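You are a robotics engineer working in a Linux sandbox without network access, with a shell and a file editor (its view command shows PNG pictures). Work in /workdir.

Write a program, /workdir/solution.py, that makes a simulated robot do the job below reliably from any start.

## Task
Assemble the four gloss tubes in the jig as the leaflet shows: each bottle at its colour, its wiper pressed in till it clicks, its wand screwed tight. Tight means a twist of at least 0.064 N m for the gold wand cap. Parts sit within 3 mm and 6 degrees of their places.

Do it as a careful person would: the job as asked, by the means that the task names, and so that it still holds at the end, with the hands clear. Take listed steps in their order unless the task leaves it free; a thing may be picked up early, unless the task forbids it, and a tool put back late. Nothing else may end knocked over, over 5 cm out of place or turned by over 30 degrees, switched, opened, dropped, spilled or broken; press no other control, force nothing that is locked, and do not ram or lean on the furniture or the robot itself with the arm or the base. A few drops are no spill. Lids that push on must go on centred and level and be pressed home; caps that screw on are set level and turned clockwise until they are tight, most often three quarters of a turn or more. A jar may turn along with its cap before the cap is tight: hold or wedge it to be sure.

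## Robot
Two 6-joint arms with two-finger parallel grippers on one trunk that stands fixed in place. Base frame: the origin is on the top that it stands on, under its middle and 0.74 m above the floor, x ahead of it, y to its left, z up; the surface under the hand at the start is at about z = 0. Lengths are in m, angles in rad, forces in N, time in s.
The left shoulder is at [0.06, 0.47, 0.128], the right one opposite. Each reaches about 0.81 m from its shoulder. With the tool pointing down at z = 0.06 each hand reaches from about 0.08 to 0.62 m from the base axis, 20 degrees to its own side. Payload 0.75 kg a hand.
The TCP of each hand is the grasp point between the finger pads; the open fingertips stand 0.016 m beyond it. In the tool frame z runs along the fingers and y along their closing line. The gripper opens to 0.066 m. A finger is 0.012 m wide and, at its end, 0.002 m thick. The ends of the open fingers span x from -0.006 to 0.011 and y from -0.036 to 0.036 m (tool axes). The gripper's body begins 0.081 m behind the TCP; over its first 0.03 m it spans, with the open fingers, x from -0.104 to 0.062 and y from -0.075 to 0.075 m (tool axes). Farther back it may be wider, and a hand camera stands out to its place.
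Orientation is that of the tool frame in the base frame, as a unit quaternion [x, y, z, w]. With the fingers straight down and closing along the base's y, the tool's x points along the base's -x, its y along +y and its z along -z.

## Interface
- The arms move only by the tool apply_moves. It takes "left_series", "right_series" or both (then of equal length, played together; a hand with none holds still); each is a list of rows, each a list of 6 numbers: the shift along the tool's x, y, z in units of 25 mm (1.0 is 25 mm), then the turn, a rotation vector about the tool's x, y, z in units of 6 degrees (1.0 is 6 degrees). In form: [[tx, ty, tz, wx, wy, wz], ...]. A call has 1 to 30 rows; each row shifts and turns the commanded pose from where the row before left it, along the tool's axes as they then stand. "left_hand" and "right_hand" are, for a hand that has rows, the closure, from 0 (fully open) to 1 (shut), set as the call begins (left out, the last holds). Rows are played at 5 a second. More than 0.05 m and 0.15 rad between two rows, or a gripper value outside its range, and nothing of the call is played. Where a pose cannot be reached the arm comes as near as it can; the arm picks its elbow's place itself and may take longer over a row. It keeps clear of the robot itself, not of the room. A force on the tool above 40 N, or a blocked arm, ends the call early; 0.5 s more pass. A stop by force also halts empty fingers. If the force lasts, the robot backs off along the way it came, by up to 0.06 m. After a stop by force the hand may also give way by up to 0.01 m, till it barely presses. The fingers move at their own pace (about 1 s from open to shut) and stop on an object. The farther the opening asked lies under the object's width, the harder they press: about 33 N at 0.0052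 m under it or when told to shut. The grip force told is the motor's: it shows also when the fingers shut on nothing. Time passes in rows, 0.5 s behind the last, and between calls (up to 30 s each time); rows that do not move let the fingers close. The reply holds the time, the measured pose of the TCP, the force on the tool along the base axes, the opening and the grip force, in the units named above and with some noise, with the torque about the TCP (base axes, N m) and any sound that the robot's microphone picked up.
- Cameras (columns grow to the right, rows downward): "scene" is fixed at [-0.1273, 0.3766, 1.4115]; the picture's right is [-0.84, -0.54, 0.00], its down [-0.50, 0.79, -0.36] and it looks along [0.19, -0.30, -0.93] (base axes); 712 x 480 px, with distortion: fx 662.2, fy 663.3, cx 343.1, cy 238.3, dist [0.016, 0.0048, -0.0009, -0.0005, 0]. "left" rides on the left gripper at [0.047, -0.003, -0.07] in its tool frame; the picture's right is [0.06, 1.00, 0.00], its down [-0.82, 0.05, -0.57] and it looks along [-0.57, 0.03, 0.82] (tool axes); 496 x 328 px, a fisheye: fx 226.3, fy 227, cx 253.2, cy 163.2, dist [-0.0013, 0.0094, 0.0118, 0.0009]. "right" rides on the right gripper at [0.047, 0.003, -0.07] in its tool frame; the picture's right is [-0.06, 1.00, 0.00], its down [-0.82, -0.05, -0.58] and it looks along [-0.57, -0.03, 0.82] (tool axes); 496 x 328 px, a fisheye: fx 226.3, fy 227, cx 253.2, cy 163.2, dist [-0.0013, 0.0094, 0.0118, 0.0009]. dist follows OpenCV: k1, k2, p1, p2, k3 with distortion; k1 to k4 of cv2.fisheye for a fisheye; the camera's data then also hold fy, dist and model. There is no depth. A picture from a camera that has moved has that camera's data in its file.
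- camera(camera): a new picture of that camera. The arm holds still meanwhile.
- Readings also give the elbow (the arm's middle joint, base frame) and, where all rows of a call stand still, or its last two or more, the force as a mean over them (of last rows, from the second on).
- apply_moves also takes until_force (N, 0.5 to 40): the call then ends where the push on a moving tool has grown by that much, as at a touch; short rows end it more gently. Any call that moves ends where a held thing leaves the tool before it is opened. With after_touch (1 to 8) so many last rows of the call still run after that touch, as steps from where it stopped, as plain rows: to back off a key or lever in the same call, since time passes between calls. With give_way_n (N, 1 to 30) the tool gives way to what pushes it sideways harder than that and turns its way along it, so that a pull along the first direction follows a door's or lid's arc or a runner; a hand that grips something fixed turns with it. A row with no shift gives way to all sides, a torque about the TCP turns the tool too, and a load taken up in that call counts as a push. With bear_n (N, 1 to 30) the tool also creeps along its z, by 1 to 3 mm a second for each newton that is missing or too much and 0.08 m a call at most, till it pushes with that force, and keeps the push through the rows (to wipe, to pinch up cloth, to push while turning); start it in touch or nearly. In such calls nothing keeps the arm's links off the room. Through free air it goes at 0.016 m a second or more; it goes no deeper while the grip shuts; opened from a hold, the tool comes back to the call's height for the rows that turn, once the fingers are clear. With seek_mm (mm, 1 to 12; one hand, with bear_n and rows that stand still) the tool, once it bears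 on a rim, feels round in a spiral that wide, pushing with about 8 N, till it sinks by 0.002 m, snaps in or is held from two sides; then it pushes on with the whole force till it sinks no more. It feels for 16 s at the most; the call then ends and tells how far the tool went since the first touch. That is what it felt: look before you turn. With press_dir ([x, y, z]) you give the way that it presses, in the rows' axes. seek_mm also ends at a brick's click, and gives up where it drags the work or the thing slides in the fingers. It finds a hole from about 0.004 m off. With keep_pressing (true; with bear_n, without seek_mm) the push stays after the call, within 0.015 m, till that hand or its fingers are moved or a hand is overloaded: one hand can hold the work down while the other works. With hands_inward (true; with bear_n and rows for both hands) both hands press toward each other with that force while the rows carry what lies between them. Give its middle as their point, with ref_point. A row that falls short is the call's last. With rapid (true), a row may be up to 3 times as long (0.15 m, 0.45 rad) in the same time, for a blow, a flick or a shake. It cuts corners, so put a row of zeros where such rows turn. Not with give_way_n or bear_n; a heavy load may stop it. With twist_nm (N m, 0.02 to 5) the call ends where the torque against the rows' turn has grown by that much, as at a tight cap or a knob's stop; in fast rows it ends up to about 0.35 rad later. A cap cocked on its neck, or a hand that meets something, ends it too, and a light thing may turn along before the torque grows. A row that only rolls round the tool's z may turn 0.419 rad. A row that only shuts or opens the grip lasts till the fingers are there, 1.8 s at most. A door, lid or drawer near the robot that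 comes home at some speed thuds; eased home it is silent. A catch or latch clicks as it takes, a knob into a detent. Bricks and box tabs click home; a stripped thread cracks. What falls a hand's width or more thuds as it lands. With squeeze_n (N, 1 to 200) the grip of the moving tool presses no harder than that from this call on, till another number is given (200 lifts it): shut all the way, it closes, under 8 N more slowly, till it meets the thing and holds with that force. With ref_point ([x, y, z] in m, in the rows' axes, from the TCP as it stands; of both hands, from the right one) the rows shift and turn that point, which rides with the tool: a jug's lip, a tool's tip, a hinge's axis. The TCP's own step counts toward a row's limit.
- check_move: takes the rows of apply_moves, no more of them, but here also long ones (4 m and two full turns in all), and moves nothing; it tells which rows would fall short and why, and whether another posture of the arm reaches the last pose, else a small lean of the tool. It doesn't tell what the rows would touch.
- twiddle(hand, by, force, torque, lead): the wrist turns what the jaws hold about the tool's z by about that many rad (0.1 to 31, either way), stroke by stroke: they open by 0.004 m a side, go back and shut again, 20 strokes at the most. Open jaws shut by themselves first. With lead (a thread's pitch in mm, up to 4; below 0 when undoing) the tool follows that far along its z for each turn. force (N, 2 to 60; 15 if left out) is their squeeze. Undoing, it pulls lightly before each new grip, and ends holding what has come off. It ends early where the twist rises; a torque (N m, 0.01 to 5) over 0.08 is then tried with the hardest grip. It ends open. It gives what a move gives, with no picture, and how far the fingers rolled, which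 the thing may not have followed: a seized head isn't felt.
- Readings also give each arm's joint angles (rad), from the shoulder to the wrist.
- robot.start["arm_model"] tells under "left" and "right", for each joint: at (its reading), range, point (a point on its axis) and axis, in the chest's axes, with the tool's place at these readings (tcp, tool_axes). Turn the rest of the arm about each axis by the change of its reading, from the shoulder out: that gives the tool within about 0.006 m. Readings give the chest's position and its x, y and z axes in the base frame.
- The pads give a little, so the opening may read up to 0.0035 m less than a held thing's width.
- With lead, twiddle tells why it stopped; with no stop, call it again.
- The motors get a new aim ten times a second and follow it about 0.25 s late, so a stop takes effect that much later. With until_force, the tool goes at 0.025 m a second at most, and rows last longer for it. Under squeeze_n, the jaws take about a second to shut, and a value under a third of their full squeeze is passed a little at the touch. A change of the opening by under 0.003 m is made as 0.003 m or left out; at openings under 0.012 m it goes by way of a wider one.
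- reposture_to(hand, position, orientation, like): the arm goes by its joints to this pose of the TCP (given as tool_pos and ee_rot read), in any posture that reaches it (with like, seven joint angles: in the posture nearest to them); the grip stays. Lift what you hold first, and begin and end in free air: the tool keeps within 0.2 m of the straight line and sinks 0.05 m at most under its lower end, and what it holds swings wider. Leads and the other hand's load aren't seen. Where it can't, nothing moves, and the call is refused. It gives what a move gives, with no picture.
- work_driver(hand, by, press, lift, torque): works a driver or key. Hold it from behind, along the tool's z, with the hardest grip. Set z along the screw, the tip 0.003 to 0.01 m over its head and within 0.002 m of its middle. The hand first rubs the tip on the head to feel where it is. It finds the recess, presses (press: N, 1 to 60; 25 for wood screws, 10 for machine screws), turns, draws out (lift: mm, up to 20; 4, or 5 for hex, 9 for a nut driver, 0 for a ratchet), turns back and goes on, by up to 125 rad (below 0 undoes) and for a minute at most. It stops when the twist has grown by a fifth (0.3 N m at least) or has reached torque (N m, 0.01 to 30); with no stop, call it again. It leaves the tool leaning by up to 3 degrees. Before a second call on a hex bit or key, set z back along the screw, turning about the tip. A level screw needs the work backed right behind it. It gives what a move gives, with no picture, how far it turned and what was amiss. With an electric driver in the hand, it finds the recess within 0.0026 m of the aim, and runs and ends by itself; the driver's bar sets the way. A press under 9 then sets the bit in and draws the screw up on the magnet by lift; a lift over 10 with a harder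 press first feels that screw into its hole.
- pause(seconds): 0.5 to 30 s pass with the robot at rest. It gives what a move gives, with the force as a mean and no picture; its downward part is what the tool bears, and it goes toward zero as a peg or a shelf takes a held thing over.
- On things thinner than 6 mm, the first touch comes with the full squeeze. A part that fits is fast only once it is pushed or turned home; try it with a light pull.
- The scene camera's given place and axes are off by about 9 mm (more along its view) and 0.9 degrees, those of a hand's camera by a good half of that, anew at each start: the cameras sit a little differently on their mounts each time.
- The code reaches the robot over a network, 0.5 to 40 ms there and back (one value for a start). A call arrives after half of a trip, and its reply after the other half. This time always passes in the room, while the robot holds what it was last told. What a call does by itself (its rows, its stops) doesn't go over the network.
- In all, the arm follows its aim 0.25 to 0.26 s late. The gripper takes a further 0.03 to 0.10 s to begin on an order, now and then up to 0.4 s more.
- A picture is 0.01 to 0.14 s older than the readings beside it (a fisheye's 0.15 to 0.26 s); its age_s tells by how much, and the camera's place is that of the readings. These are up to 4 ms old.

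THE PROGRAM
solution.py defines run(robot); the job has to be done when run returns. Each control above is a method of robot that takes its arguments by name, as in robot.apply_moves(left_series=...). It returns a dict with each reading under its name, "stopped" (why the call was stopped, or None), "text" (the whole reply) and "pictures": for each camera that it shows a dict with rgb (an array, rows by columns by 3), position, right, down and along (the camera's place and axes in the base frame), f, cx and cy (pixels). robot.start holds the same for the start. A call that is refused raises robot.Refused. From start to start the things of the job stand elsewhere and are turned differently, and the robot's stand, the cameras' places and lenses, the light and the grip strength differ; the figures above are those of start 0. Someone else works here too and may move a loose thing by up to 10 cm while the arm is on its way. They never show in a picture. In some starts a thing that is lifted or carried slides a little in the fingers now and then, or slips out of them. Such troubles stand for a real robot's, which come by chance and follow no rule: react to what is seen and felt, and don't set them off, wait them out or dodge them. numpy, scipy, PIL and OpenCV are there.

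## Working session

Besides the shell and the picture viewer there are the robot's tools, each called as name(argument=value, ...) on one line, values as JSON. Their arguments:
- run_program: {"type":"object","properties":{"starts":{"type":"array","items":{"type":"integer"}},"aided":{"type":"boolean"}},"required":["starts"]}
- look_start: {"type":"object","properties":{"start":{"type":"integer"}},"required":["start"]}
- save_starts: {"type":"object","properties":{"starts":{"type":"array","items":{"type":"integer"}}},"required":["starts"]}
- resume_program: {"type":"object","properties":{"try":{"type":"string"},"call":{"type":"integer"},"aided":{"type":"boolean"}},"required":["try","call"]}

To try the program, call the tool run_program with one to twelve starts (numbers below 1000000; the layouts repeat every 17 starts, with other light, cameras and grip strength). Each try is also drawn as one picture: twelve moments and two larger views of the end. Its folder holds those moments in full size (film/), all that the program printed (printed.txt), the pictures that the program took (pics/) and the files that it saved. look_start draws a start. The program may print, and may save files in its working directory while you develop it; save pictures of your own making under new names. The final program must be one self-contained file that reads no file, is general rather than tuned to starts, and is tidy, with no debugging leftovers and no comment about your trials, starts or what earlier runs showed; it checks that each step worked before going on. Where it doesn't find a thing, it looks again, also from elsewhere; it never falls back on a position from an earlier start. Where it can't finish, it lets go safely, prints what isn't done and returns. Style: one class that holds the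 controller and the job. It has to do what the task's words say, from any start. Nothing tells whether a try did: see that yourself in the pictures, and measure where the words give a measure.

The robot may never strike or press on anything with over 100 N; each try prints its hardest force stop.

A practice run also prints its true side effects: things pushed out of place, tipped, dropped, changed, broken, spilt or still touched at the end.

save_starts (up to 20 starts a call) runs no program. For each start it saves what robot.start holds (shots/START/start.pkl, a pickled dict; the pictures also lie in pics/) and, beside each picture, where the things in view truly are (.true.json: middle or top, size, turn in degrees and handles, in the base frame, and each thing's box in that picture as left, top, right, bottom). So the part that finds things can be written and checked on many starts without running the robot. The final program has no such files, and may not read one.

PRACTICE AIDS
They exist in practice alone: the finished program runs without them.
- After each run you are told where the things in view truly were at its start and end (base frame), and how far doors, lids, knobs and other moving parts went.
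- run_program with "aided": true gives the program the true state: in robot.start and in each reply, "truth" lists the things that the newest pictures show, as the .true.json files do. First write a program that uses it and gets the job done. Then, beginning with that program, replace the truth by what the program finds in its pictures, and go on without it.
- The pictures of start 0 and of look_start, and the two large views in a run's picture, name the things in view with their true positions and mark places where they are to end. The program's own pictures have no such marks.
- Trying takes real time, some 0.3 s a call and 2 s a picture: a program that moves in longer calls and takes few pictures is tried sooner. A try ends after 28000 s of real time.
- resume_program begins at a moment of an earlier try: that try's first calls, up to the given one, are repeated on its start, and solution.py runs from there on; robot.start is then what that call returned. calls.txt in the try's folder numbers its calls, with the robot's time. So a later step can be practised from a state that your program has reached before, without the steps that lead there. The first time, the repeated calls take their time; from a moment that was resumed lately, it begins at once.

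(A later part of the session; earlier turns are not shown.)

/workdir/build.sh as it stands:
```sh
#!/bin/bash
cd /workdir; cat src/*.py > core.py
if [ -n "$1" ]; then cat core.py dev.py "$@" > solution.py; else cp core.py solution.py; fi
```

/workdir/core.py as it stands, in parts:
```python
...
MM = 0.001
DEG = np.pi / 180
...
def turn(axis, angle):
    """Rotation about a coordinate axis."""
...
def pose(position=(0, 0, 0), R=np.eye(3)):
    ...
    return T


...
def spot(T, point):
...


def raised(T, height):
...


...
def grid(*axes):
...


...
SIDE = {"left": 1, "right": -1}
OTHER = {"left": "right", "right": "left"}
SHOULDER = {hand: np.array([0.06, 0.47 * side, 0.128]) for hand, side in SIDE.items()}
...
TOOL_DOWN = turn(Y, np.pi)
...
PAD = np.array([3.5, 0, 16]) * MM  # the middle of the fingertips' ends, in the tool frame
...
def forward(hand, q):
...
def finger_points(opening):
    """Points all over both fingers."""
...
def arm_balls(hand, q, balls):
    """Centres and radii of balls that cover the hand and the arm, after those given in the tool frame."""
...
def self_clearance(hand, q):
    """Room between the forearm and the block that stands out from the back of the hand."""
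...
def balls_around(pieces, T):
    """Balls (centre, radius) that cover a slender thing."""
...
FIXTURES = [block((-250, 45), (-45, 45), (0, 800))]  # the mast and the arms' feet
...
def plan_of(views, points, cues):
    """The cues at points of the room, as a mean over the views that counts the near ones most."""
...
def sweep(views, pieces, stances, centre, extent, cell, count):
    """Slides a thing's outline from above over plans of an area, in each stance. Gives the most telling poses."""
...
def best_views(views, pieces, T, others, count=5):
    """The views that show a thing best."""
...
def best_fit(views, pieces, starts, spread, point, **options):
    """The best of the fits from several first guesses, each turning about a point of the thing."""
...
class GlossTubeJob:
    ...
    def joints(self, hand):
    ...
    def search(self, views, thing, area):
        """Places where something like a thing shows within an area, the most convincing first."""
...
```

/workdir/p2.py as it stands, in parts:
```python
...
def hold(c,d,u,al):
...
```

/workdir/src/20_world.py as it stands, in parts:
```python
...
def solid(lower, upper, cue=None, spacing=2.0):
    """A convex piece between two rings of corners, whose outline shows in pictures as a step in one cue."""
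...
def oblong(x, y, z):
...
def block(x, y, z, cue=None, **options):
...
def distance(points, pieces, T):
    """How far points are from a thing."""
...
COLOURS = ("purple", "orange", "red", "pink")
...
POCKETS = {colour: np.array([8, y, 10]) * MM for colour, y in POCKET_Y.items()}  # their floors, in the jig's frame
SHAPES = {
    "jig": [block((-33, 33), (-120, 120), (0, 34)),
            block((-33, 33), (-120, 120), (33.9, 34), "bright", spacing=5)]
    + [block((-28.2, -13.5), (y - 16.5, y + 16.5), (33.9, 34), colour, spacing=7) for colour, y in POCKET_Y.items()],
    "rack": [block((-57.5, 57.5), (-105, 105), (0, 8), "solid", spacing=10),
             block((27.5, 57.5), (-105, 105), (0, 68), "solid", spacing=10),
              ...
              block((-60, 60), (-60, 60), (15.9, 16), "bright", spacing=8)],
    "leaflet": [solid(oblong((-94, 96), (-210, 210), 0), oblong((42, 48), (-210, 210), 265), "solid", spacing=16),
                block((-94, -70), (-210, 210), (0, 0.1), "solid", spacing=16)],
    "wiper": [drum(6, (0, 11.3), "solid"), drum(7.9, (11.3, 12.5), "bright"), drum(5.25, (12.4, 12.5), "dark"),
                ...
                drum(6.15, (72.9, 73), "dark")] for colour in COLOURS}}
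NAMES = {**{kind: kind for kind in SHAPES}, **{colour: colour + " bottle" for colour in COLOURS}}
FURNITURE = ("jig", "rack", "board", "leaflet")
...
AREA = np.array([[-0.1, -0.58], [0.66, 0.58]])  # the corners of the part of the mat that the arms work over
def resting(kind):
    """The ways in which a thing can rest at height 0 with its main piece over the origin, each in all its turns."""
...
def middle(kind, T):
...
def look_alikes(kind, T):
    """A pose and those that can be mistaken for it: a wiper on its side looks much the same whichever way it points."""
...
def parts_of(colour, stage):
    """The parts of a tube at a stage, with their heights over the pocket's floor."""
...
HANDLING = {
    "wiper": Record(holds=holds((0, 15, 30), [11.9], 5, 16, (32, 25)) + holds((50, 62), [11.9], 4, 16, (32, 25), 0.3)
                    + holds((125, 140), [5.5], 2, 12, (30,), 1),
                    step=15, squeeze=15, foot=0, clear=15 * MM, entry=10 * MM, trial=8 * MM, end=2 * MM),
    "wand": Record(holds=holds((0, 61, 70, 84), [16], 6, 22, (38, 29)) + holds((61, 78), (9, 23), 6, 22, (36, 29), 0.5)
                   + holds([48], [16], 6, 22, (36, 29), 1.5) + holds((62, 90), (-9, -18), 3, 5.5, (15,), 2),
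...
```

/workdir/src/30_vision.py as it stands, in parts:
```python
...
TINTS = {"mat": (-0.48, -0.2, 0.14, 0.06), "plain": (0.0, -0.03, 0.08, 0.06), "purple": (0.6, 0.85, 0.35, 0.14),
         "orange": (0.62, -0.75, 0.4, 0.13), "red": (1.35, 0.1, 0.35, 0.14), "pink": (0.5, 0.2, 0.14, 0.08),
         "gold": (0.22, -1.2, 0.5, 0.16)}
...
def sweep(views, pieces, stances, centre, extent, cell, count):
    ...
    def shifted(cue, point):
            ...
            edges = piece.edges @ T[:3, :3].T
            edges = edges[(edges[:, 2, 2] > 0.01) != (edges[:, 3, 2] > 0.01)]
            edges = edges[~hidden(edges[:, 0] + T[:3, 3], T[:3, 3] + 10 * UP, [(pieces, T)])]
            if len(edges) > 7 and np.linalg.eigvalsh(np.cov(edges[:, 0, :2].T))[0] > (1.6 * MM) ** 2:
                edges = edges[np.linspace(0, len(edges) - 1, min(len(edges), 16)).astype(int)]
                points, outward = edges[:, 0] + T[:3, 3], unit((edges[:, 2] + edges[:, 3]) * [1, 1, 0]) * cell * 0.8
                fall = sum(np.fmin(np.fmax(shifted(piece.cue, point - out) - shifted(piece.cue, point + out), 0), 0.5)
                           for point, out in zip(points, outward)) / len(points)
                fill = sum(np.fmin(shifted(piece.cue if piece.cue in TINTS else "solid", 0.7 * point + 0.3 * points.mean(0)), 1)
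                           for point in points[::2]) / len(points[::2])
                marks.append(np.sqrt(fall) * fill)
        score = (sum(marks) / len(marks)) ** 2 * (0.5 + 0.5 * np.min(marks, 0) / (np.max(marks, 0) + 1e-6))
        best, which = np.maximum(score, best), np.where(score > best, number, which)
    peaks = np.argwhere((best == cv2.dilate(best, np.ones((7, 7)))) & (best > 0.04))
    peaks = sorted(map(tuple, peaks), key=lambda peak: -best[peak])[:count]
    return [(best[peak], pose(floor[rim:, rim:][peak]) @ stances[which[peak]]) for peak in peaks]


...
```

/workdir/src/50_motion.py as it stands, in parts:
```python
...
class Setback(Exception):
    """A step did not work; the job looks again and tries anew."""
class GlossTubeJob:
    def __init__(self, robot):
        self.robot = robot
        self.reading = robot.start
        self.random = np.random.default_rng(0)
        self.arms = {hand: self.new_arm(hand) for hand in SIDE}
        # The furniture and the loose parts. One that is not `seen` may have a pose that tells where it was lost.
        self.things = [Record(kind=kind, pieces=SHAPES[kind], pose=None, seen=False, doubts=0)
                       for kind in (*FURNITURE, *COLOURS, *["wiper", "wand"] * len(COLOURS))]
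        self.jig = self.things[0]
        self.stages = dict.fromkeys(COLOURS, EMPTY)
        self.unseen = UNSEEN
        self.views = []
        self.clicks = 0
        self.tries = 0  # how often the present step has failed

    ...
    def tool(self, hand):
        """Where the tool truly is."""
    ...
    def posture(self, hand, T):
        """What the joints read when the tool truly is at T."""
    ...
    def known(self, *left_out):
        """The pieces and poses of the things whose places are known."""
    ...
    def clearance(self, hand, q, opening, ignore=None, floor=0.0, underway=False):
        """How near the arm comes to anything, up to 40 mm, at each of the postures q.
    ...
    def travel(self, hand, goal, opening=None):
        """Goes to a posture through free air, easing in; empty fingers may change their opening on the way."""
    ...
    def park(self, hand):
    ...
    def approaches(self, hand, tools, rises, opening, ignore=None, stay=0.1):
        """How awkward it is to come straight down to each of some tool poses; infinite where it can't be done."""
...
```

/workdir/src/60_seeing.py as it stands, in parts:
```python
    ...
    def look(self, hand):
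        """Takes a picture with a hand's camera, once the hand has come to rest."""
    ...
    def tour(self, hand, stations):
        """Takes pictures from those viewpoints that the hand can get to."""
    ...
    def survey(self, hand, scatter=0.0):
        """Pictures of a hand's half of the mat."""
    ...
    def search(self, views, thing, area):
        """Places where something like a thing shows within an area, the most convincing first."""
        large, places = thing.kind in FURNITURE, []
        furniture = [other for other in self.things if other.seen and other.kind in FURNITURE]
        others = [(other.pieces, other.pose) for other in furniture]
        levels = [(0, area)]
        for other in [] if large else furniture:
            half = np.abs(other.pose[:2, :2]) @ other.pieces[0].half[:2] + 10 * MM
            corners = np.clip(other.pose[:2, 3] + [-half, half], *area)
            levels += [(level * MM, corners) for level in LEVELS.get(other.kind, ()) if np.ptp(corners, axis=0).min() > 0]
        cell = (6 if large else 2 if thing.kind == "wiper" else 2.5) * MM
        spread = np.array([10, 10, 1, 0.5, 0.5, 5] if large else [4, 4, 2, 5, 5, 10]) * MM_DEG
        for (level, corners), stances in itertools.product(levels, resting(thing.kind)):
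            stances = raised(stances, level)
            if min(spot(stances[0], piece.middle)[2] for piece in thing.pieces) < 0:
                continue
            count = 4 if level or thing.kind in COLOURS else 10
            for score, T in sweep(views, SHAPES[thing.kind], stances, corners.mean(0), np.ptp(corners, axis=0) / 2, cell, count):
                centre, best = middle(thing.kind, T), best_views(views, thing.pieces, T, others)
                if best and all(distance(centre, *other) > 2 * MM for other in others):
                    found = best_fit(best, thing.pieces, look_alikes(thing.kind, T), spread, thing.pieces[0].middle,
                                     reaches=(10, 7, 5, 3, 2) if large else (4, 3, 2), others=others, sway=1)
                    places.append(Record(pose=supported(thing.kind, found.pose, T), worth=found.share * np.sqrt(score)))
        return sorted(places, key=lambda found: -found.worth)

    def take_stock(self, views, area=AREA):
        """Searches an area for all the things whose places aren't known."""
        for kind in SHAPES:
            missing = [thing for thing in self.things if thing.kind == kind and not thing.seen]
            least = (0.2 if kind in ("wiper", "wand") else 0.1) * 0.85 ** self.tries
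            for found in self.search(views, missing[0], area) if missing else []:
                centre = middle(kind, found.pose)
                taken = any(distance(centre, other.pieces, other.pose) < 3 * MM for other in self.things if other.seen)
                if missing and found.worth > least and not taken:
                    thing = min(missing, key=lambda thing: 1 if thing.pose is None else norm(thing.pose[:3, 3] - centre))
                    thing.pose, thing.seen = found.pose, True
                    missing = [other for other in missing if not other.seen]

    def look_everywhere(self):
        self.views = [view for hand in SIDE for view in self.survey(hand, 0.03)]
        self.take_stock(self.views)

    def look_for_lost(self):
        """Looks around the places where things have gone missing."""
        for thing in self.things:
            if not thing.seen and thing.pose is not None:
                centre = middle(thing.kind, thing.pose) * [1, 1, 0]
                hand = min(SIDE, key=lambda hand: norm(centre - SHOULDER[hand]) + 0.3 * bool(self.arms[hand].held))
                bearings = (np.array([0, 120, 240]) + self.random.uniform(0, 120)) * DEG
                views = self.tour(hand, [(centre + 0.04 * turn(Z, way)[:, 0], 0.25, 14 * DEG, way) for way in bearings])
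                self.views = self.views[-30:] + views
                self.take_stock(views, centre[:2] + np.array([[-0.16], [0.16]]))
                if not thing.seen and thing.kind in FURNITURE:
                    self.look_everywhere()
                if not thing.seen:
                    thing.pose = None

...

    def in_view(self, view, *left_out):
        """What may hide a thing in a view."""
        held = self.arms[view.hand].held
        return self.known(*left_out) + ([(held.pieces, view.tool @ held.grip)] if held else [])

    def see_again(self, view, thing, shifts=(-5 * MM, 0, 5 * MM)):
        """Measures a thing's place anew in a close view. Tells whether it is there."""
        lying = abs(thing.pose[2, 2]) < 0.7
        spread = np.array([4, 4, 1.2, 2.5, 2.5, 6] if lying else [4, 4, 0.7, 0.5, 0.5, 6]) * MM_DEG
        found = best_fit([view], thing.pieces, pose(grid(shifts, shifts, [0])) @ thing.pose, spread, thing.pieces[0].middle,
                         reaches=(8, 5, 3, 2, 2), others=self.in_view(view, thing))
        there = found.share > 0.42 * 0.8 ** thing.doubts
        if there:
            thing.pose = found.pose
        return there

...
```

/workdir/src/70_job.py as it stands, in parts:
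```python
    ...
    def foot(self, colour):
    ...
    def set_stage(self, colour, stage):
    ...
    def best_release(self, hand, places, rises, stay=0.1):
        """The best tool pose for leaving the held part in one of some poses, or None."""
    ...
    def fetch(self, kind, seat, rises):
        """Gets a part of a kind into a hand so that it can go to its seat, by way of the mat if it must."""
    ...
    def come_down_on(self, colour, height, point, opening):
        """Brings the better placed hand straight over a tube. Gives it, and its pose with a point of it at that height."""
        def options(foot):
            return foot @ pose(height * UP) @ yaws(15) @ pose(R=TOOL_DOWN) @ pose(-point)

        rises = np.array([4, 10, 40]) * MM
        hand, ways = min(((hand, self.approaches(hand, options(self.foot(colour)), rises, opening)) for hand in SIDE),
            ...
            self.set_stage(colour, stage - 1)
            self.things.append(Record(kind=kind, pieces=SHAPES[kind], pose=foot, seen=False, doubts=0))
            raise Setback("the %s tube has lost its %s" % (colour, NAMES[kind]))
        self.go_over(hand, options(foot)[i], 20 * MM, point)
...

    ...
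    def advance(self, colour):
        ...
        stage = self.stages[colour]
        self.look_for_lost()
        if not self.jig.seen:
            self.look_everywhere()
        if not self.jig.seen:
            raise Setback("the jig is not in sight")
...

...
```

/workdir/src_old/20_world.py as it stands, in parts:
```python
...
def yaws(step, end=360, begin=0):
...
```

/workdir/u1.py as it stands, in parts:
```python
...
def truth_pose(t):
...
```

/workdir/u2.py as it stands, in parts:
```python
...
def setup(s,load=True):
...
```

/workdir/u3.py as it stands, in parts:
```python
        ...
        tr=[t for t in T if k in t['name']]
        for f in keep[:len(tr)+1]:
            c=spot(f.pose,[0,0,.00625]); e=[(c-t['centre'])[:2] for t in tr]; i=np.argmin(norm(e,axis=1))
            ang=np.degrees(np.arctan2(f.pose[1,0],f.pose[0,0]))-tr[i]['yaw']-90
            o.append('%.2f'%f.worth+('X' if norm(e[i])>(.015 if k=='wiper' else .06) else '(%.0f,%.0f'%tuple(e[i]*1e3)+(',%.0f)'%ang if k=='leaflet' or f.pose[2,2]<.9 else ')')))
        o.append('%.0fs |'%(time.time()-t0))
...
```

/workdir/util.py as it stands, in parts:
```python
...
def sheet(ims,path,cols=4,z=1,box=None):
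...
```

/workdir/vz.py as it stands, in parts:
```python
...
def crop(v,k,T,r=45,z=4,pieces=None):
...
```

```bash
cd /workdir; cat > u4.py <<'EOF'
from u2 import *
np.set_printoptions(precision=2); ims=[]
for s in (18,25):
    job,views,T=setup(s); k='leaflet'; t=[t for t in T if k in t['name']][0]; P=truth_pose(t)[1]
    print(s,t['centre'],t['yaw'],[(round(a,2),b[:2,3],round(np.degrees(np.arctan2(b[1,0],b[0,0])))) for a,b in sweep(views,SHAPES[k],resting(k)[0],AREA.mean(0),np.ptp(AREA,axis=0)/2,.006,6)])
    print(sweep(views,SHAPES[k],pose(R=P[None,:3,:3]),P[:3,3],(.02,.02),.006,1))
    fl=np.moveaxis(np.mgrid[0:130,-100:100,0:1][...,0],0,-1)*.005; ims.append((np.nan_to_num(plan_of(views,fl.astype('f4'),['solid'])['solid'],nan=.5)*255).astype('u1'))
util.sheet(ims,'viz/b.png',cols=2,z=3); ims=[]
for s in (21,23,24,27,29,33):
    job,views,T=setup(s); k='wiper'; th=[t for t in job.things if t.kind==k][-1]; th.seen=False; tr=[t for t in T if k in t['name']]; n=0
    for f in job.search(views,th,AREA):
        if min(norm(middle(k,f.pose)-t['centre']) for t in tr)>.015 and n<2:
            n+=1; ims.append(vz.crop(best_views(views,th.pieces,f.pose,[])[0],k,f.pose,25,5))
util.sheet(ims,'viz/a.png',cols=6)
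EOF
OMP_NUM_THREADS=1 python3 u4.py
```

```text
18 [0.518, 0.072, 0.133] -90.0 [(np.float32(0.17), array([ 0.44, -0.1 ]), -48), (np.float32(0.16), array([ 0.41, -0.1 ]), -48), (np.float32(0.15), array([0.52, 0.08]), -33), (np.float32(0.14), array([-0.06,  0.5 ]), 54), (np.float32(0.13), array([0.  , 0.58]), 3), (np.float32(0.13), array([ 0.35, -0.04]), -9)]
[(np.float32(0.15154217), array([[1.  , 0.  , 0.  , 0.52],
       [0.  , 1.  , 0.  , 0.07],
       [0.  , 0.  , 1.  , 0.  ],
       [0.  , 0.  , 0.  , 1.  ]]))]
25 [0.538, 0.087, 0.133] -85.0 [(np.float32(0.16), array([0.54, 0.09]), -18), (np.float32(0.16), array([-0.06,  0.5 ]), 54), (np.float32(0.15), array([0.57, 0.1 ]), -24), (np.float32(0.13), array([-0.03, -0.56]), -36), (np.float32(0.13), array([0.02, 0.57]), 21), (np.float32(0.13), array([-0.01,  0.58]), 30)]
[(np.float32(0.13923587), array([[ 1.  , -0.09,  0.  ,  0.53],
       [ 0.09,  1.  ,  0.  ,  0.09],
       [ 0.  ,  0.  ,  1.  ,  0.  ],
       [ 0.  ,  0.  ,  0.  ,  1.  ]]))]
```

View /workdir/viz/a.png

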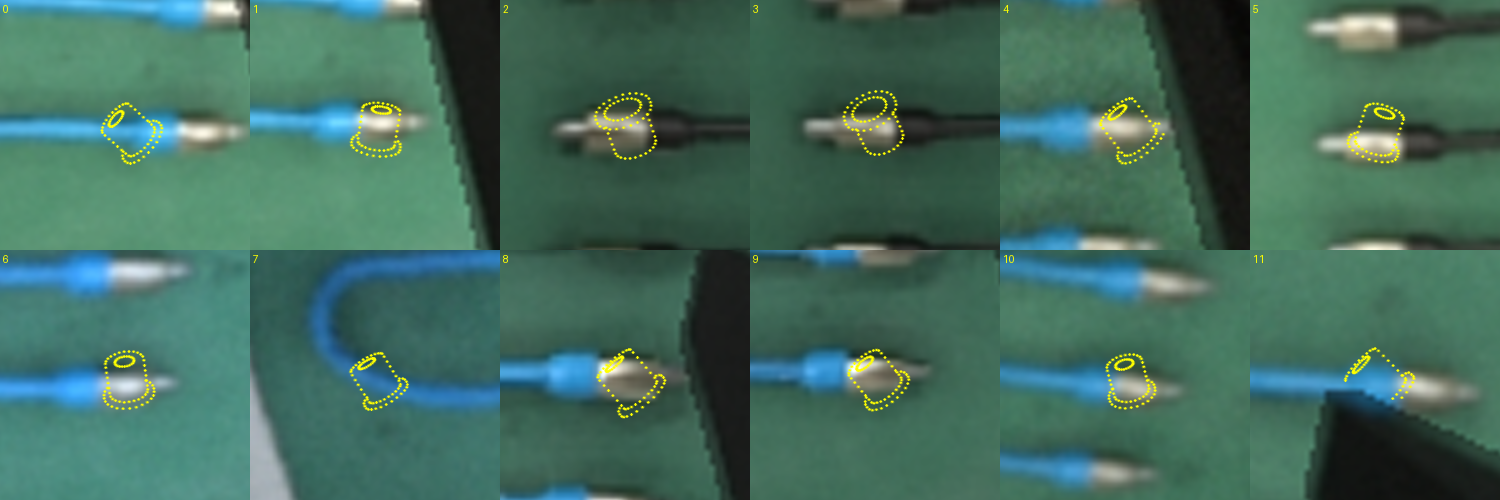

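View /workdir/viz/b.png

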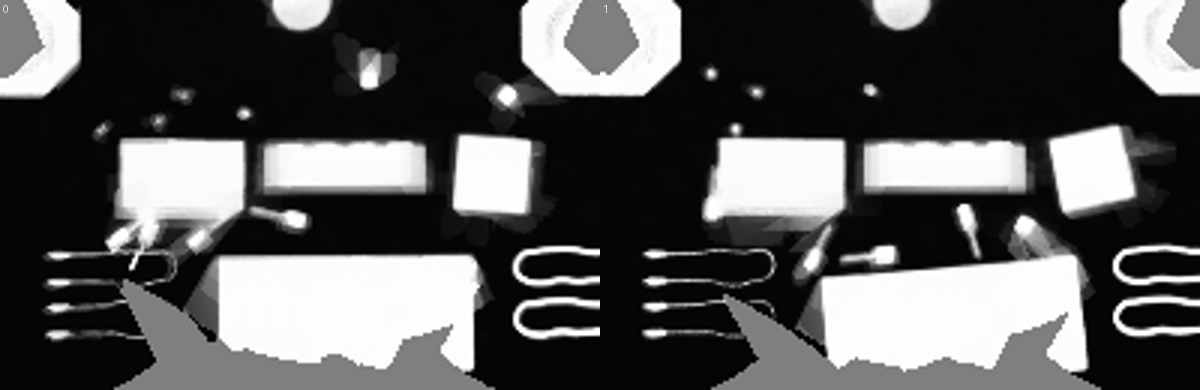

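```bash
cd /workdir; python3 - <<'EOF'
p='src/20_world.py'; s=open(p).read()
s=s.replace('block((-94, -70), (-210, 210)','block((-94, -30), (-210, 210)')
open(p,'w').write(s)
p='src/30_vision.py'; s=open(p).read()
s=s.replace('''                fill = sum(np.fmin(shifted(piece.cue if piece.cue in TINTS else "solid", 0.7 * point + 0.3 * points.mean(0)), 1)
                           for point in points[::2]) / len(points[::2])
''','''                inside = 0.7 * points[::2] + 0.3 * np.r_[spot(T, piece.middle)[:2], points[:, 2].mean()]
                fill = sum(np.fmin(shifted(piece.cue if piece.cue in TINTS else "solid", point), 1) for point in inside) / len(inside)
''')
open(p,'w').write(s)
p='src/60_seeing.py'; s=open(p).read()
s=s.replace("worth=found.share * np.sqrt(score)))","worth=found.share * np.sqrt(score), share=found.share, score=score))")
open(p,'w').write(s)
p='u3.py'; s=open(p).read()
s=s.replace("'%.2f'%f.worth+","'%.2f/%.2f'%(f.score,f.share)+").replace("keep[:len(tr)+1]","keep[:len(tr)+(k=='wiper')*2]").replace("'(%.0f,%.0f'%tuple(e[i]*1e3)+(',%.0f)'%ang if k=='leaflet' or f.pose[2,2]<.9 else ')')","'(%.0f,%.0f)'%(norm(e[i])*1e3,ang) if k=='leaflet' or f.pose[2,2]<.9 else ''")
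open(p,'w').write(s)
EOF
./build.sh; export OMP_NUM_THREADS=1; (timeout 550 python3 u3.py 17 18 19 20 21 22 23 24 25 > viz/u1a.txt 2>&1 &  timeout 550 python3 u3.py 26 27 28 29 30 31 32 33 > viz/u1b.txt 2>&1; wait); cat viz/u1a.txt viz/u1b.txt
```

```text
17 0.15/0.83(1,-1) 1s | 0.36/0.87 0.27/0.84 0.31/0.68 0.38/0.59(2,199) 0.39/0.45X 0.37/0.45X 13s |
18 0.15/0.79(3,0) 1s | 0.30/0.89 0.23/0.86 0.18/0.91 0.14/0.91 0.38/0.42X 0.36/0.42X 13s |
19 0.15/0.84(2,-0) 1s | 0.25/0.90 0.22/0.86 0.18/0.86 0.16/0.78 0.36/0.47X 0.38/0.37X 13s |
20 0.17/0.78(1,-0) 1s | 0.37/0.86 0.30/0.88 0.20/0.86 0.20/0.75 0.38/0.47X 0.38/0.43X 12s |
21 0.15/0.87(5,1) 1s | 0.39/0.80 0.34/0.53X 0.16/0.75 0.14/0.77 0.36/0.46X 0.34/0.47X 19s |
22 0.15/0.80(0,0) 1s | 0.39/0.88 0.36/0.89 0.35/0.78 0.31/0.74 0.38/0.44X 0.37/0.45X 22s |
23 0.17/0.83(1,0) 2s | 0.30/0.84 0.26/0.90 0.28/0.78 0.24/0.66 0.39/0.47X 0.37/0.46X 18s |
24 0.15/0.84(2,0) 2s | 0.31/0.87 0.30/0.81 0.27/0.83 0.25/0.77 0.38/0.49X 0.39/0.47X 16s |
25 0.12/0.15X 1s | 0.42/0.84 0.36/0.90 0.31/0.88 0.38/0.68(4,2) 0.37/0.45X 0.38/0.43X 17s |
26 0.24/0.80(2,-0) 1s | 0.39/0.91 0.36/0.87 0.35/0.83 0.24/0.70 0.38/0.46X 0.35/0.46X 13s |
27 0.15/0.80(1,-0) 1s | 0.23/0.88 0.24/0.84 0.14/0.85 0.20/0.71 0.38/0.47X 0.36/0.43X 12s |
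28 0.23/0.85(0,-0) 1s | 0.40/0.90 0.39/0.87 0.24/0.88 0.23/0.74 0.37/0.46X 0.38/0.42X 12s |
29 0.17/0.91(1,-0) 1s | 0.33/0.86 0.31/0.72 0.32/0.69 0.26/0.65 0.37/0.50X 0.22/0.60X 13s |
30 0.18/0.90(0,0) 1s | 0.40/0.87 0.39/0.87 0.41/0.77 0.31/0.83 0.34/0.45X 0.36/0.40X 17s |
31 0.18/0.77(3,0) 2s | 0.28/0.92 0.23/0.86 0.26/0.73 0.22/0.70 0.38/0.47X 0.36/0.44X 20s |
32 0.16/0.85(3,-0) 2s | 0.38/0.91 0.37/0.84 0.35/0.74 0.31/0.76 0.36/0.44X 0.38/0.41X 18s |
33 0.15/0.80(0,-0) 2s | 0.36/0.91 0.33/0.90 0.22/0.87 0.31/0.71 0.38/0.48X 0.38/0.44X 19s |
```

```bash
cd /workdir; python3 - <<'EOF'
p='src/20_world.py'; s=open(p).read()
s=s.replace('''    "leaflet": [solid(oblong((-94, 96), (-210, 210), 0), oblong((42, 48), (-210, 210), 265), "solid", spacing=16),
                block((-94, -30), (-210, 210), (0, 0.1), "solid", spacing=16)],''','''    "leaflet": [solid(*TENT, "solid", spacing=16)],''')
s=s.replace('SHAPES = {\n','TENT = oblong((-94, 96), (-210, 210), 0), oblong((42, 48), (-210, 210), 265)\nSHAPES = {\n')
s=s.replace('NAMES = {','''# What a search goes by: of the leaflet only the front edge stands out against the mat.
TEMPLATES = {**SHAPES, "leaflet": [solid(*TENT), block((-94, -30), (-210, 210), (0, 0.1), "solid", spacing=16)]}
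NAMES = {''')
open(p,'w').write(s)
p='src/60_seeing.py'; s=open(p).read()
s=s.replace("sweep(views, SHAPES[thing.kind], stances","sweep(views, TEMPLATES[thing.kind], stances")
s=s.replace("worth=found.share * np.sqrt(score), share","worth=found.share ** 2 * np.sqrt(score), share")
a=s.index('    def take_stock'); b=s.index('    def in_view')
s=s[:a]+'''    def missing(self, kind):
        return [thing for thing in self.things if thing.kind == kind and not thing.seen]

    def take_stock(self, views, area=AREA):
        """Searches an area for all things whose places aren't known. Gives the spots that would bear a closer look."""
        doubtful = []
        for kind in filter(self.missing, SHAPES):
            least, spots = (0.17 if kind in ("wiper", "wand") else 0.08) * 0.85 ** self.tries, []
            for found in self.search(views, self.missing(kind)[0], area):
                centre = middle(kind, found.pose)
                if (not self.missing(kind) or found.worth < 0.03
                        or any(distance(centre, other.pieces, other.pose) < 3 * MM for other in self.things if other.seen)):
                    continue
                if found.worth > least:
                    thing = min(self.missing(kind), key=lambda thing: 1 if thing.pose is None else norm(thing.pose[:3, 3] - centre))
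                    thing.pose, thing.seen = found.pose, True
                elif kind not in FURNITURE and all(norm(centre - other) > 0.08 for other in spots):
                    spots.append(centre)
            doubtful += [(kind, centre) for centre in spots[:3]]
        return doubtful

    def look_everywhere(self):
        self.views = [view for hand in SIDE for view in self.survey(hand, 0.03)]
        self.hints += self.take_stock(self.views)

    def follow_hints(self):
        """Takes a closer look at the spots where something has gone missing or was seen in doubt."""
        while self.hints:
            kind, centre = self.hints.pop(0)
            if self.missing(kind):
                hand = min(SIDE, key=lambda hand: norm(centre - SHOULDER[hand]) + 0.3 * bool(self.arms[hand].held))
                bearings = (np.array([0, 120, 240]) + self.random.uniform(0, 120)) * DEG
                views = self.tour(hand, [(centre * [1, 1, 0] + 0.03 * turn(Z, way)[:, 0], 0.22, 14 * DEG, way) for way in bearings])
                self.views = self.views[-33:] + views
                self.take_stock(views, centre[:2] + np.array([[-0.15], [0.15]]))

    def lose(self, thing):
        thing.seen = False
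        thing.doubts += 1
        self.hints.append((thing.kind, middle(thing.kind, thing.pose)))
        raise Setback("the %s is not where it was" % NAMES[thing.kind])

'''+s[b:]
s=s.replace('''        found = best_fit([view], thing.pieces, pose(grid(shifts, shifts, [0])) @ thing.pose, spread,''','''        starts = [shift @ T for T in look_alikes(thing.kind, thing.pose) for shift in pose(grid(shifts, shifts, [0]))]
        found = best_fit([view], thing.pieces, starts, spread,''')
open(p,'w').write(s)
p='src/50_motion.py'; s=open(p).read()
s=s.replace('''        # The furniture and the loose parts. One that is not `seen` may have a pose that tells where it was lost.
''','''        # The furniture and the loose parts; the pose of one that is not `seen` is out of date.
''').replace('''        self.views = []
''','''        self.views = []
        self.hints = []  # kinds of things, with spots to look for them
''')
open(p,'w').write(s)
p='src/70_job.py'; s=open(p).read()
s=s.replace('''        self.take_stock(self.views)
        if not all(''','''        self.hints = self.take_stock(self.views)
        if not all(''')
s=s.replace('''        self.look_for_lost()
        if not self.jig.seen:
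            self.look_everywhere()
''','''        self.follow_hints()
        if not self.jig.seen:
            self.look_everywhere()
''')
s=s.replace('''            self.look_everywhere()
        parts = [''','''            self.look_everywhere()
            self.follow_hints()
        parts = [''')
s=s.replace('''            self.things.append(Record(kind=kind, pieces=SHAPES[kind], pose=foot, seen=False, doubts=0))
            raise Setback("the %s tube has lost its %s" % (colour, NAMES[kind]))''','''            self.things.append(Record(kind=kind, pieces=SHAPES[kind], pose=foot, seen=False, doubts=0))
            self.lose(self.things[-1])''')
open(p,'w').write(s)
EOF
./build.sh
export OMP_NUM_THREADS=1; (timeout 550 python3 u1.py 17 18 19 20 21 22 23 24 25 > viz/u1a.txt 2>&1 &  timeout 550 python3 u1.py 26 27 28 29 30 31 32 33 > viz/u1b.txt 2>&1; wait); cat viz/u1a.txt viz/u1b.txt | tr '\n' ';'
cat > u5.py <<'EOF'
from u2 import *
np.set_printoptions(precision=0)
def desc(h,T): return '%s l%.0f s%.0f'%(h[0],np.degrees(np.arccos(-T[2,2])),np.degrees(np.arcsin(abs(T[2,1]))))
for s in map(int,sys.argv[1:]):
    job,views,T=setup(s); o=[]; t0=time.time()
    def take(part,g):
        job.things=[t for t in job.things if t is not part]; job.arms[g.hand].held=part; part.hold=g.hold; part.grip=inv(g.hold.tool)
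        job.park(OTHER[g.hand]); job.travel(g.hand,g.top,g.hold.opening)
        o.append('%s a%.0f h%.0f o%.0f c%.1f'%(desc(g.hand,g.tool),np.degrees(np.arccos(-g.hold.tool[2,2])),spot(g.hold.tool,g.hold.point)[2]*1e3,g.hold.opening*1e3,g.cost) if g.cost>float(os.environ.get('C',3.5)) else '%s%.1f'%(g.hand[0],g.cost))
    def put(h,places):
        held=job.arms[h].held; held.pose=places[0]; job.things.append(held); job.arms[h].held=None; o.append('RELAY%s'%(places[0][:2,3]*1e3))
    job.take=take; job.put_down=put; import os
    for stage in range(5):
        o.append('|')
        for c in COLOURS:
          try:
            if stage in(2,4):
                pt=PAD if stage==2 else np.zeros(3); tools=job.foot(c)@pose([0,0,.0755 if stage==2 else .099])@yaws(15)@pose(R=TOOL_DOWN)@pose(-pt)
                cs={h:job.approaches(h,tools,np.array([4,10,40])*MM,.01 if stage==2 else .037).cost.min() for h in SIDE}; h=min(cs,key=cs.get)
                if stage==4:
                    q=job.posture(h,tools[0]); Q=np.tile(q,(57,1)); Q[:,5]=np.arange(-2.8,2.81,.1); fr=job.clearance(h,Q,.037)>MM
                    if not fr.all(): o.append('free%d'%fr.sum())
                if cs[h]>1.5: o.append('%s%.1f'%(h[0],cs[h]))
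            else:
                kind,height=parts_of(c,stage+1)[-1]; way=HANDLING[kind]; rises=np.linspace(way.end+6*MM,way.entry+45*MM,5); seat=raised(job.foot(c),height)
                for _ in range(3):
                    if not any(a.held for a in job.arms.values()): job.fetch(kind,seat,rises)
                h=[h for h in SIDE if job.arms[h].held][0]; tool=job.best_release(h,[seat],rises); job.travel(h,job.posture(h,raised(tool,rises[-1]))); job.arms[h].held=None
          except Setback as e: o.append('!!'+str(e)); [setattr(a,'held',None) for a in job.arms.values()]
          job.set_stage(c,stage+1)
    print(s,*o,'%.0fs'%(time.time()-t0),flush=True)
EOF
timeout 300 python3 u5.py 17 18
```

```text
Traceback (most recent call last):;  File "/workdir/u1.py", line 17, in <module>;    t0=time.time(); job.jig.pose=vz.tpose(T,'jig'); job.jig.seen=True; job.take_stock(views); job.unseen=[];                                                                       ~~~~~~~~~~~~~~^^^^^^^;  File "/workdir/core.py", line 1023, in take_stock;    for found in self.search(views, self.missing(kind)[0], area):;                 ~~~~~~~~~~~^^^^^^^^^^^^^^^^^^^^^^^^^^^^^^^^^^^^;  File "/workdir/core.py", line 1007, in search;    for score, T in sweep(views, TEMPLATES[thing.kind], stances, corners.mean(0), np.ptp(corners, axis=0) / 2, cell, count):;                    ~~~~~^^^^^^^^^^^^^^^^^^^^^^^^^^^^^^^^^^^^^^^^^^^^^^^^^^^^^^^^^^^^^^^^^^^^^^^^^^^^^^^^^^^^^^^^^^^^^^^^^^;  File "/workdir/core.py", line 568, in sweep;    score = (sum(marks) / len(marks)) ** 2 * (0.5 + 0.5 * np.min(marks, 0) / (np.max(marks, 0) + 1e-6));             ~~~~~~~~~~~^~~~~~~~~~~~;ZeroDivisionError: division by zero;Traceback (most recent call last):;  File "/workdir/u1.py", line 17, in <module>;    t0=time.time();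 job.jig.pose=vz.tpose(T,'jig'); job.jig.seen=True; job.take_stock(views); job.unseen=[];                                                                       ~~~~~~~~~~~~~~^^^^^^^;  File "/workdir/core.py", line 1023, in take_stock;    for found in self.search(views, self.missing(kind)[0], area):;                 ~~~~~~~~~~~^^^^^^^^^^^^^^^^^^^^^^^^^^^^^^^^^^^^;  File "/workdir/core.py", line 1007, in search;    for score, T in sweep(views, TEMPLATES[thing.kind], stances, corners.mean(0), np.ptp(corners, axis=0) / 2, cell, count):;                    ~~~~~^^^^^^^^^^^^^^^^^^^^^^^^^^^^^^^^^^^^^^^^^^^^^^^^^^^^^^^^^^^^^^^^^^^^^^^^^^^^^^^^^^^^^^^^^^^^^^^^^^;  File "/workdir/core.py", line 568, in sweep;    score = (sum(marks) / len(marks)) ** 2 * (0.5 + 0.5 * np.min(marks, 0) / (np.max(marks, 0) + 1e-6));             ~~~~~~~~~~~^~~~~~~~~~~~;ZeroDivisionError: division by zero;Traceback (most recent call last):
  File "/workdir/u5.py", line 27, in <module>
    if not any(a.held for a in job.arms.values()): job.fetch(kind,seat,rises)
                                                   ~~~~~~~~~^^^^^^^^^^^^^^^^^
  File "/workdir/core.py", line 1229, in fetch
    self.look_everywhere()
    ~~~~~~~~~~~~~~~~~~~~^^
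  File "/workdir/core.py", line 1037, in look_everywhere
    self.views = [view for hand in SIDE for view in self.survey(hand, 0.03)]
                                                    ~~~~~~~~~~~^^^^^^^^^^^^
  File "/workdir/core.py", line 957, in survey
    return self.tour(hand, [(np.r_[target, 0], 0.29) for target in targets])
           ~~~~~~~~~^^^^^^^^^^^^^^^^^^^^^^^^^^^^^^^^^^^^^^^^^^^^^^^^^^^^^^^^
  File "/workdir/core.py", line 951, in tour
    views.append(self.look(hand))
                 ~~~~~~~~~^^^^^^
  File "/workdir/core.py", line 930, in look
    self.rest()
    ~~~~~~~~~^^
  File "/workdir/core.py", line 787, in rest
    self.reading = self.robot.pause(seconds=0.5)
                   ^^^^^^^^^^^^^^^^
AttributeError: 'Fake' object has no attribute 'pause'
```

```bash
cd /workdir; sed -i 's/block((-94, -30), (-210, 210)/block((-94, -30), (-213, 213)/' src/20_world.py; ./build.sh
export OMP_NUM_THREADS=1; (timeout 550 python3 u1.py 17 18 19 20 21 22 23 24 25 > viz/u1a.txt 2>&1 &  timeout 550 python3 u1.py 26 27 28 29 30 31 32 33 > viz/u1b.txt 2>&1; wait); cat viz/u1a.txt viz/u1b.txt | tr '\n' ';' | cut -c1-1200
```

```text
17 stock 42s missing [];18 stock 36s missing [];19 stock 35s missing [];20 stock 35s missing [];21 stock 35s missing [];22 stock 36s missing ['purple', 'red'];23 stock 36s missing [];24 stock 35s missing [];25 stock 49s missing [];26 stock 42s missing [];27 stock 36s missing [];28 stock 35s missing [];29 stock 35s missing [];30 stock 36s missing ['wand'];31 stock 34s missing [];32 stock 38s missing [];33 stock 36s missing [];
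```

```bash
cd /workdir; export OMP_NUM_THREADS=1; (timeout 550 python3 u5.py 17 18 19 20 21 22 23 24 25 > viz/u1a.txt 2>&1 &  timeout 550 python3 u5.py 26 27 28 29 30 31 32 33 > viz/u1b.txt 2>&1; wait); cat viz/u1a.txt viz/u1b.txt | cut -c1-400
```

```text
17 | l0.8 l0.5 l0.4 l0.2 | r0.5 r0.6 r2.9 r3.4 | | r2.9 r3.4 r l2 s0 a90 h-9 o15 c4.5 RELAY[420. -44.] r3.0 r l1 s0 a90 h-18 o15 c5.0 RELAY[180. -55.] l2.6 !!no free way for the left arm | 48s
18 | l0.3 l0.3 l0.4 l0.3 | r0.5 r0.8 r1.5 l1.9 | | r2.6 l2.7 r2.7 !!no free way for the right arm r l2 s0 a90 h-18 o15 c4.5 RELAY[140. -55.] l2.6 !!no free way for the left arm | 37s
19 | l0.3 l0.3 l0.3 l0.3 | r0.5 r0.8 !!no free way for the right arm r1.4 !!no free way for the right arm !!no free way for the right arm | | !!no free way for the right arm !!no free way for the right arm !!no free way for the right arm r l14 s14 a90 h-18 o15 c7.0 RELAY[380.   5.] l2.4 | 75s
20 | l0.3 l0.3 l0.4 l0.2 | r0.5 l0.7 r1.5 l1.8 | | r0.5 r2.7 l1.4 RELAY[364. 180.] l2.4 r l34 s16 a62 h-9 o15 c6.7 RELAY[ 280. -364.] r3.0 | 48s
21 | l0.3 l0.4 l0.6 l0.3 | r0.5 r0.7 r1.4 !!no free way for the right arm !!no free way for the right arm | | !!no free way for the right arm !!no free way for the right arm r l15 s15 a90 h-18 o15 c5.9 RELAY[  84. -200.] r2.3 !!no free way for the right arm !!no wand can be taken where it lies | 90s
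Traceback (most recent call last):
  File "/workdir/u5.py", line 27, in <module>
    if not any(a.held for a in job.arms.values()): job.fetch(kind,seat,rises)
                                                   ~~~~~~~~~^^^^^^^^^^^^^^^^^
  File "/workdir/core.py", line 1229, in fetch
    self.look_everywhere()
    ~~~~~~~~~~~~~~~~~~~~^^
  File "/workdir/core.py", line 1037, in look_everywhere
    self.views = [view for hand in SIDE for view in self.survey(hand, 0.03)]
                                                    ~~~~~~~~~~~^^^^^^^^^^^^
  File "/workdir/core.py", line 957, in survey
    return self.tour(hand, [(np.r_[target, 0], 0.29) for target in targets])
           ~~~~~~~~~^^^^^^^^^^^^^^^^^^^^^^^^^^^^^^^^^^^^^^^^^^^^^^^^^^^^^^^^
  File "/workdir/core.py", line 951, in tour
    views.append(self.look(hand))
                 ~~~~~~~~~^^^^^^
  File "/workdir/core.py", line 930, in look
    self.rest()
    ~~~~~~~~~^^
  File "/workdir/core.py", line 787, in rest
    self.reading = self.robot.pause(seconds=0.5)
                   ^^^^^^^^^^^^^^^^
AttributeError: 'Fake' object has no attribute 'pause'
26 | l0.3 l0.2 l0.3 l0.3 | r0.7 r0.8 !!no free way for the right arm !!no free way for the right arm | | r2.0 RELAY[244. -20.] l2.8 !!no free way for the left arm !!no free way for the left arm !!no free way for the left arm !!no free way for the left arm | 85s
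27 | l0.8 l0.4 l0.3 l0.3 | r0.5 r0.7 r1.0 r1.7 | | r2.8 r2.8 r l1 s0 a90 h-18 o15 c4.4 RELAY[420. -15.] l2.4 !!no wand can be taken where it lies | 48s
28 | l0.4 l0.2 l0.4 l0.2 | r0.5 r0.7 r1.1 r2.8 !!no free way for the right arm | | l2.9 r3.2 r l25 s15 a70 h16 o29 c4.6 r3.4 RELAY[280.   5.] l2.5 | 36s
29 | l0.9 l0.3 l0.3 l0.2 | r0.4 r0.5 r0.8 r1.5 | | r l32 s16 a62 h-9 o15 c5.3 RELAY[125. -40.] r2.3 r l16 s15 a90 h-18 o15 c4.5 RELAY[ 105. -240.] r2.4 !!no free way for the right arm r l45 s44 a90 h-9 o15 c11.2 RELAY[ 116. -160.] r2.8 !!no free way for the right arm !!no wand can be taken where it lies | 75s
Traceback (most recent call last):
  File "/workdir/u5.py", line 27, in <module>
    if not any(a.held for a in job.arms.values()): job.fetch(kind,seat,rises)
                                                   ~~~~~~~~~^^^^^^^^^^^^^^^^^
  File "/workdir/core.py", line 1229, in fetch
    self.look_everywhere()
    ~~~~~~~~~~~~~~~~~~~~^^
  File "/workdir/core.py", line 1037, in look_everywhere
    self.views = [view for hand in SIDE for view in self.survey(hand, 0.03)]
                                                    ~~~~~~~~~~~^^^^^^^^^^^^
  File "/workdir/core.py", line 957, in survey
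    return self.tour(hand, [(np.r_[target, 0], 0.29) for target in targets])
           ~~~~~~~~~^^^^^^^^^^^^^^^^^^^^^^^^^^^^^^^^^^^^^^^^^^^^^^^^^^^^^^^^
  File "/workdir/core.py", line 951, in tour
    views.append(self.look(hand))
                 ~~~~~~~~~^^^^^^
  File "/workdir/core.py", line 930, in look
    self.rest()
    ~~~~~~~~~^^
  File "/workdir/core.py", line 787, in rest
    self.reading = self.robot.pause(seconds=0.5)
                   ^^^^^^^^^^^^^^^^
AttributeError: 'Fake' object has no attribute 'pause'
```

```bash
cd /workdir; cat > u6.py <<'EOF'
from u2 import *
import core
np.set_printoptions(precision=2)
src=open('u5.py').read()
orig=GlossTubeJob.route
def parts(job,h,q,opening):
    arm=job.arms[h]; balls=np.pad(finger_points(opening),((0,0),(0,1)))
    if arm.held: balls=np.vstack([balls_around(arm.held.pieces,arm.held.grip),balls])
    c,r=arm_balls(h,q,balls); r[len(balls):]+=.005; out={'floor':(c[:,2]-r).min()-.045,'self':self_clearance(h,q)+.02}
    for t in job.things:
        if t.seen: d=distance(c,t.pieces,t.pose)-r; out[t.kind+str(np.argmin(d)-len(balls))]=d.min()
    for i,p in enumerate(FIXTURES): d=distance(c,[p],np.eye(4))-r; out['fix%d_%d'%(i,np.argmin(d)-len(balls))]=d.min()
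    return {k:round(v*1e3) for k,v in out.items() if v<.03}
def route(job,h,goal,opening):
    try: return orig(job,h,goal,opening)
    except Setback:
        b=job.joints(h); print(h,b,forward(h,b)[:3,3],goal,forward(h,goal)[:3,3],job.clearance(h,np.array([b,goal]),opening,floor=.045,underway=True))
        for t in (0,.1,.3,.5,.7,.9,1): print('  ',t,parts(job,h,b+(goal-b)*t,opening),job.clearance(h,(b+(goal-b)*t)[None],opening,floor=.045,underway=True))
        sys.exit()
GlossTubeJob.route=route
exec(src)
EOF
export OMP_NUM_THREADS=1; for s in 19 26 17; do python3 u6.py $s; done
```

```text
right [ 3. -1.  3. -0.  1. -1.] [-0. -0.  0.] [ 1.  1.  1. -0.  1. -2.] [0. 0. 0.] [-0.  0.]
   0 {'floor': 22, 'fix2_-61': -10} [-0.]
   0.1 {'fix2_-25': 29} [0.]
   0.3 {} [0.]
   0.5 {} [0.]
   0.7 {'fix0_0': -66} [-0.]
   0.9 {'fix0_11': 12} [0.]
   1 {} [0.]
right [ 2.  0.  2. -0.  1.  2.] [-0. -0.  0.] [ 1. -0.  2. -0.  1. -0.] [ 0. -0.  0.] [-0.  0.]
   0 {'fix0_4': -72} [-0.]
   0.1 {'fix0_4': -65} [-0.]
   0.3 {'fix0_4': -20} [-0.]
   0.5 {} [0.]
   0.7 {} [0.]
   0.9 {} [0.]
   1 {} [0.]
left [ 1. -1.  3.  0.  2. -1.] [0. 0. 0.] [ 1.  0.  2. -1.  1. -1.] [0. 0. 0.] [-0.  0.]
   0 {'fix4_-163': -2} [-0.]
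   0.1 {'fix4_-163': -3} [-0.]
   0.3 {'fix4_-155': 28} [0.]
   0.5 {} [0.]
   0.7 {} [0.]
   0.9 {} [0.]
   1 {} [0.]
```

```bash
cd /workdir; sed -i 's/    except Setback:/    except Setback:\n        np.set_printoptions(precision=2); print(o)/' u6.py; export OMP_NUM_THREADS=1; for s in 19 26 17; do python3 u6.py $s | head -2; done; grep -n "def play" -A 18 src/50_motion.py | head -5
```

```text
['|', 'l0.3', 'l0.3', 'l0.3', 'l0.3', '|', 'r0.5', 'r0.8']
right [ 2.84 -0.78  2.68 -0.23  1.38 -1.  ] [-0.01 -0.4   0.09] [ 1.24  0.57  1.02 -0.18  1.36 -2.4 ] [0.27 0.04 0.15] [-0.01  0.04]
['|', 'l0.3', 'l0.2', 'l0.3', 'l0.3', '|', 'r0.7', 'r0.8']
right [ 1.78  0.3   1.54 -0.    1.3   2.08] [-0.03 -0.04  0.12] [ 1.2  -0.41  2.42 -0.03  1.39 -0.09] [ 0.12 -0.33  0.11] [-0.07  0.03]
['|', 'l0.8', 'l0.5', 'l0.4', 'l0.2', '|', 'r0.5', 'r0.6', 'r2.9', 'r3.4', '|', '|', 'r2.9', 'r3.4', 'r l2 s0 a90 h-9 o15 c4.5', 'RELAY[420. -44.]', 'r3.0', 'r l1 s0 a90 h-18 o15 c5.0', 'RELAY[180. -55.]', 'l2.6']
left [ 0.74 -1.24  2.74  0.37  1.56 -1.34] [0.05 0.38 0.12] [ 1.39  0.15  1.93 -1.34  1.25 -1.14] [0.32 0.11 0.2 ] [-0.    0.04]
62:    def play(self, hand, aims, **options):
63-        """Sends aims as rows. Tells whether all of them were played."""
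64-        arm = self.arms[hand]
65-        for first in range(0, len(aims), 30):
66-            chain = np.array([arm.aim, *aims[first:first + 30]])
```

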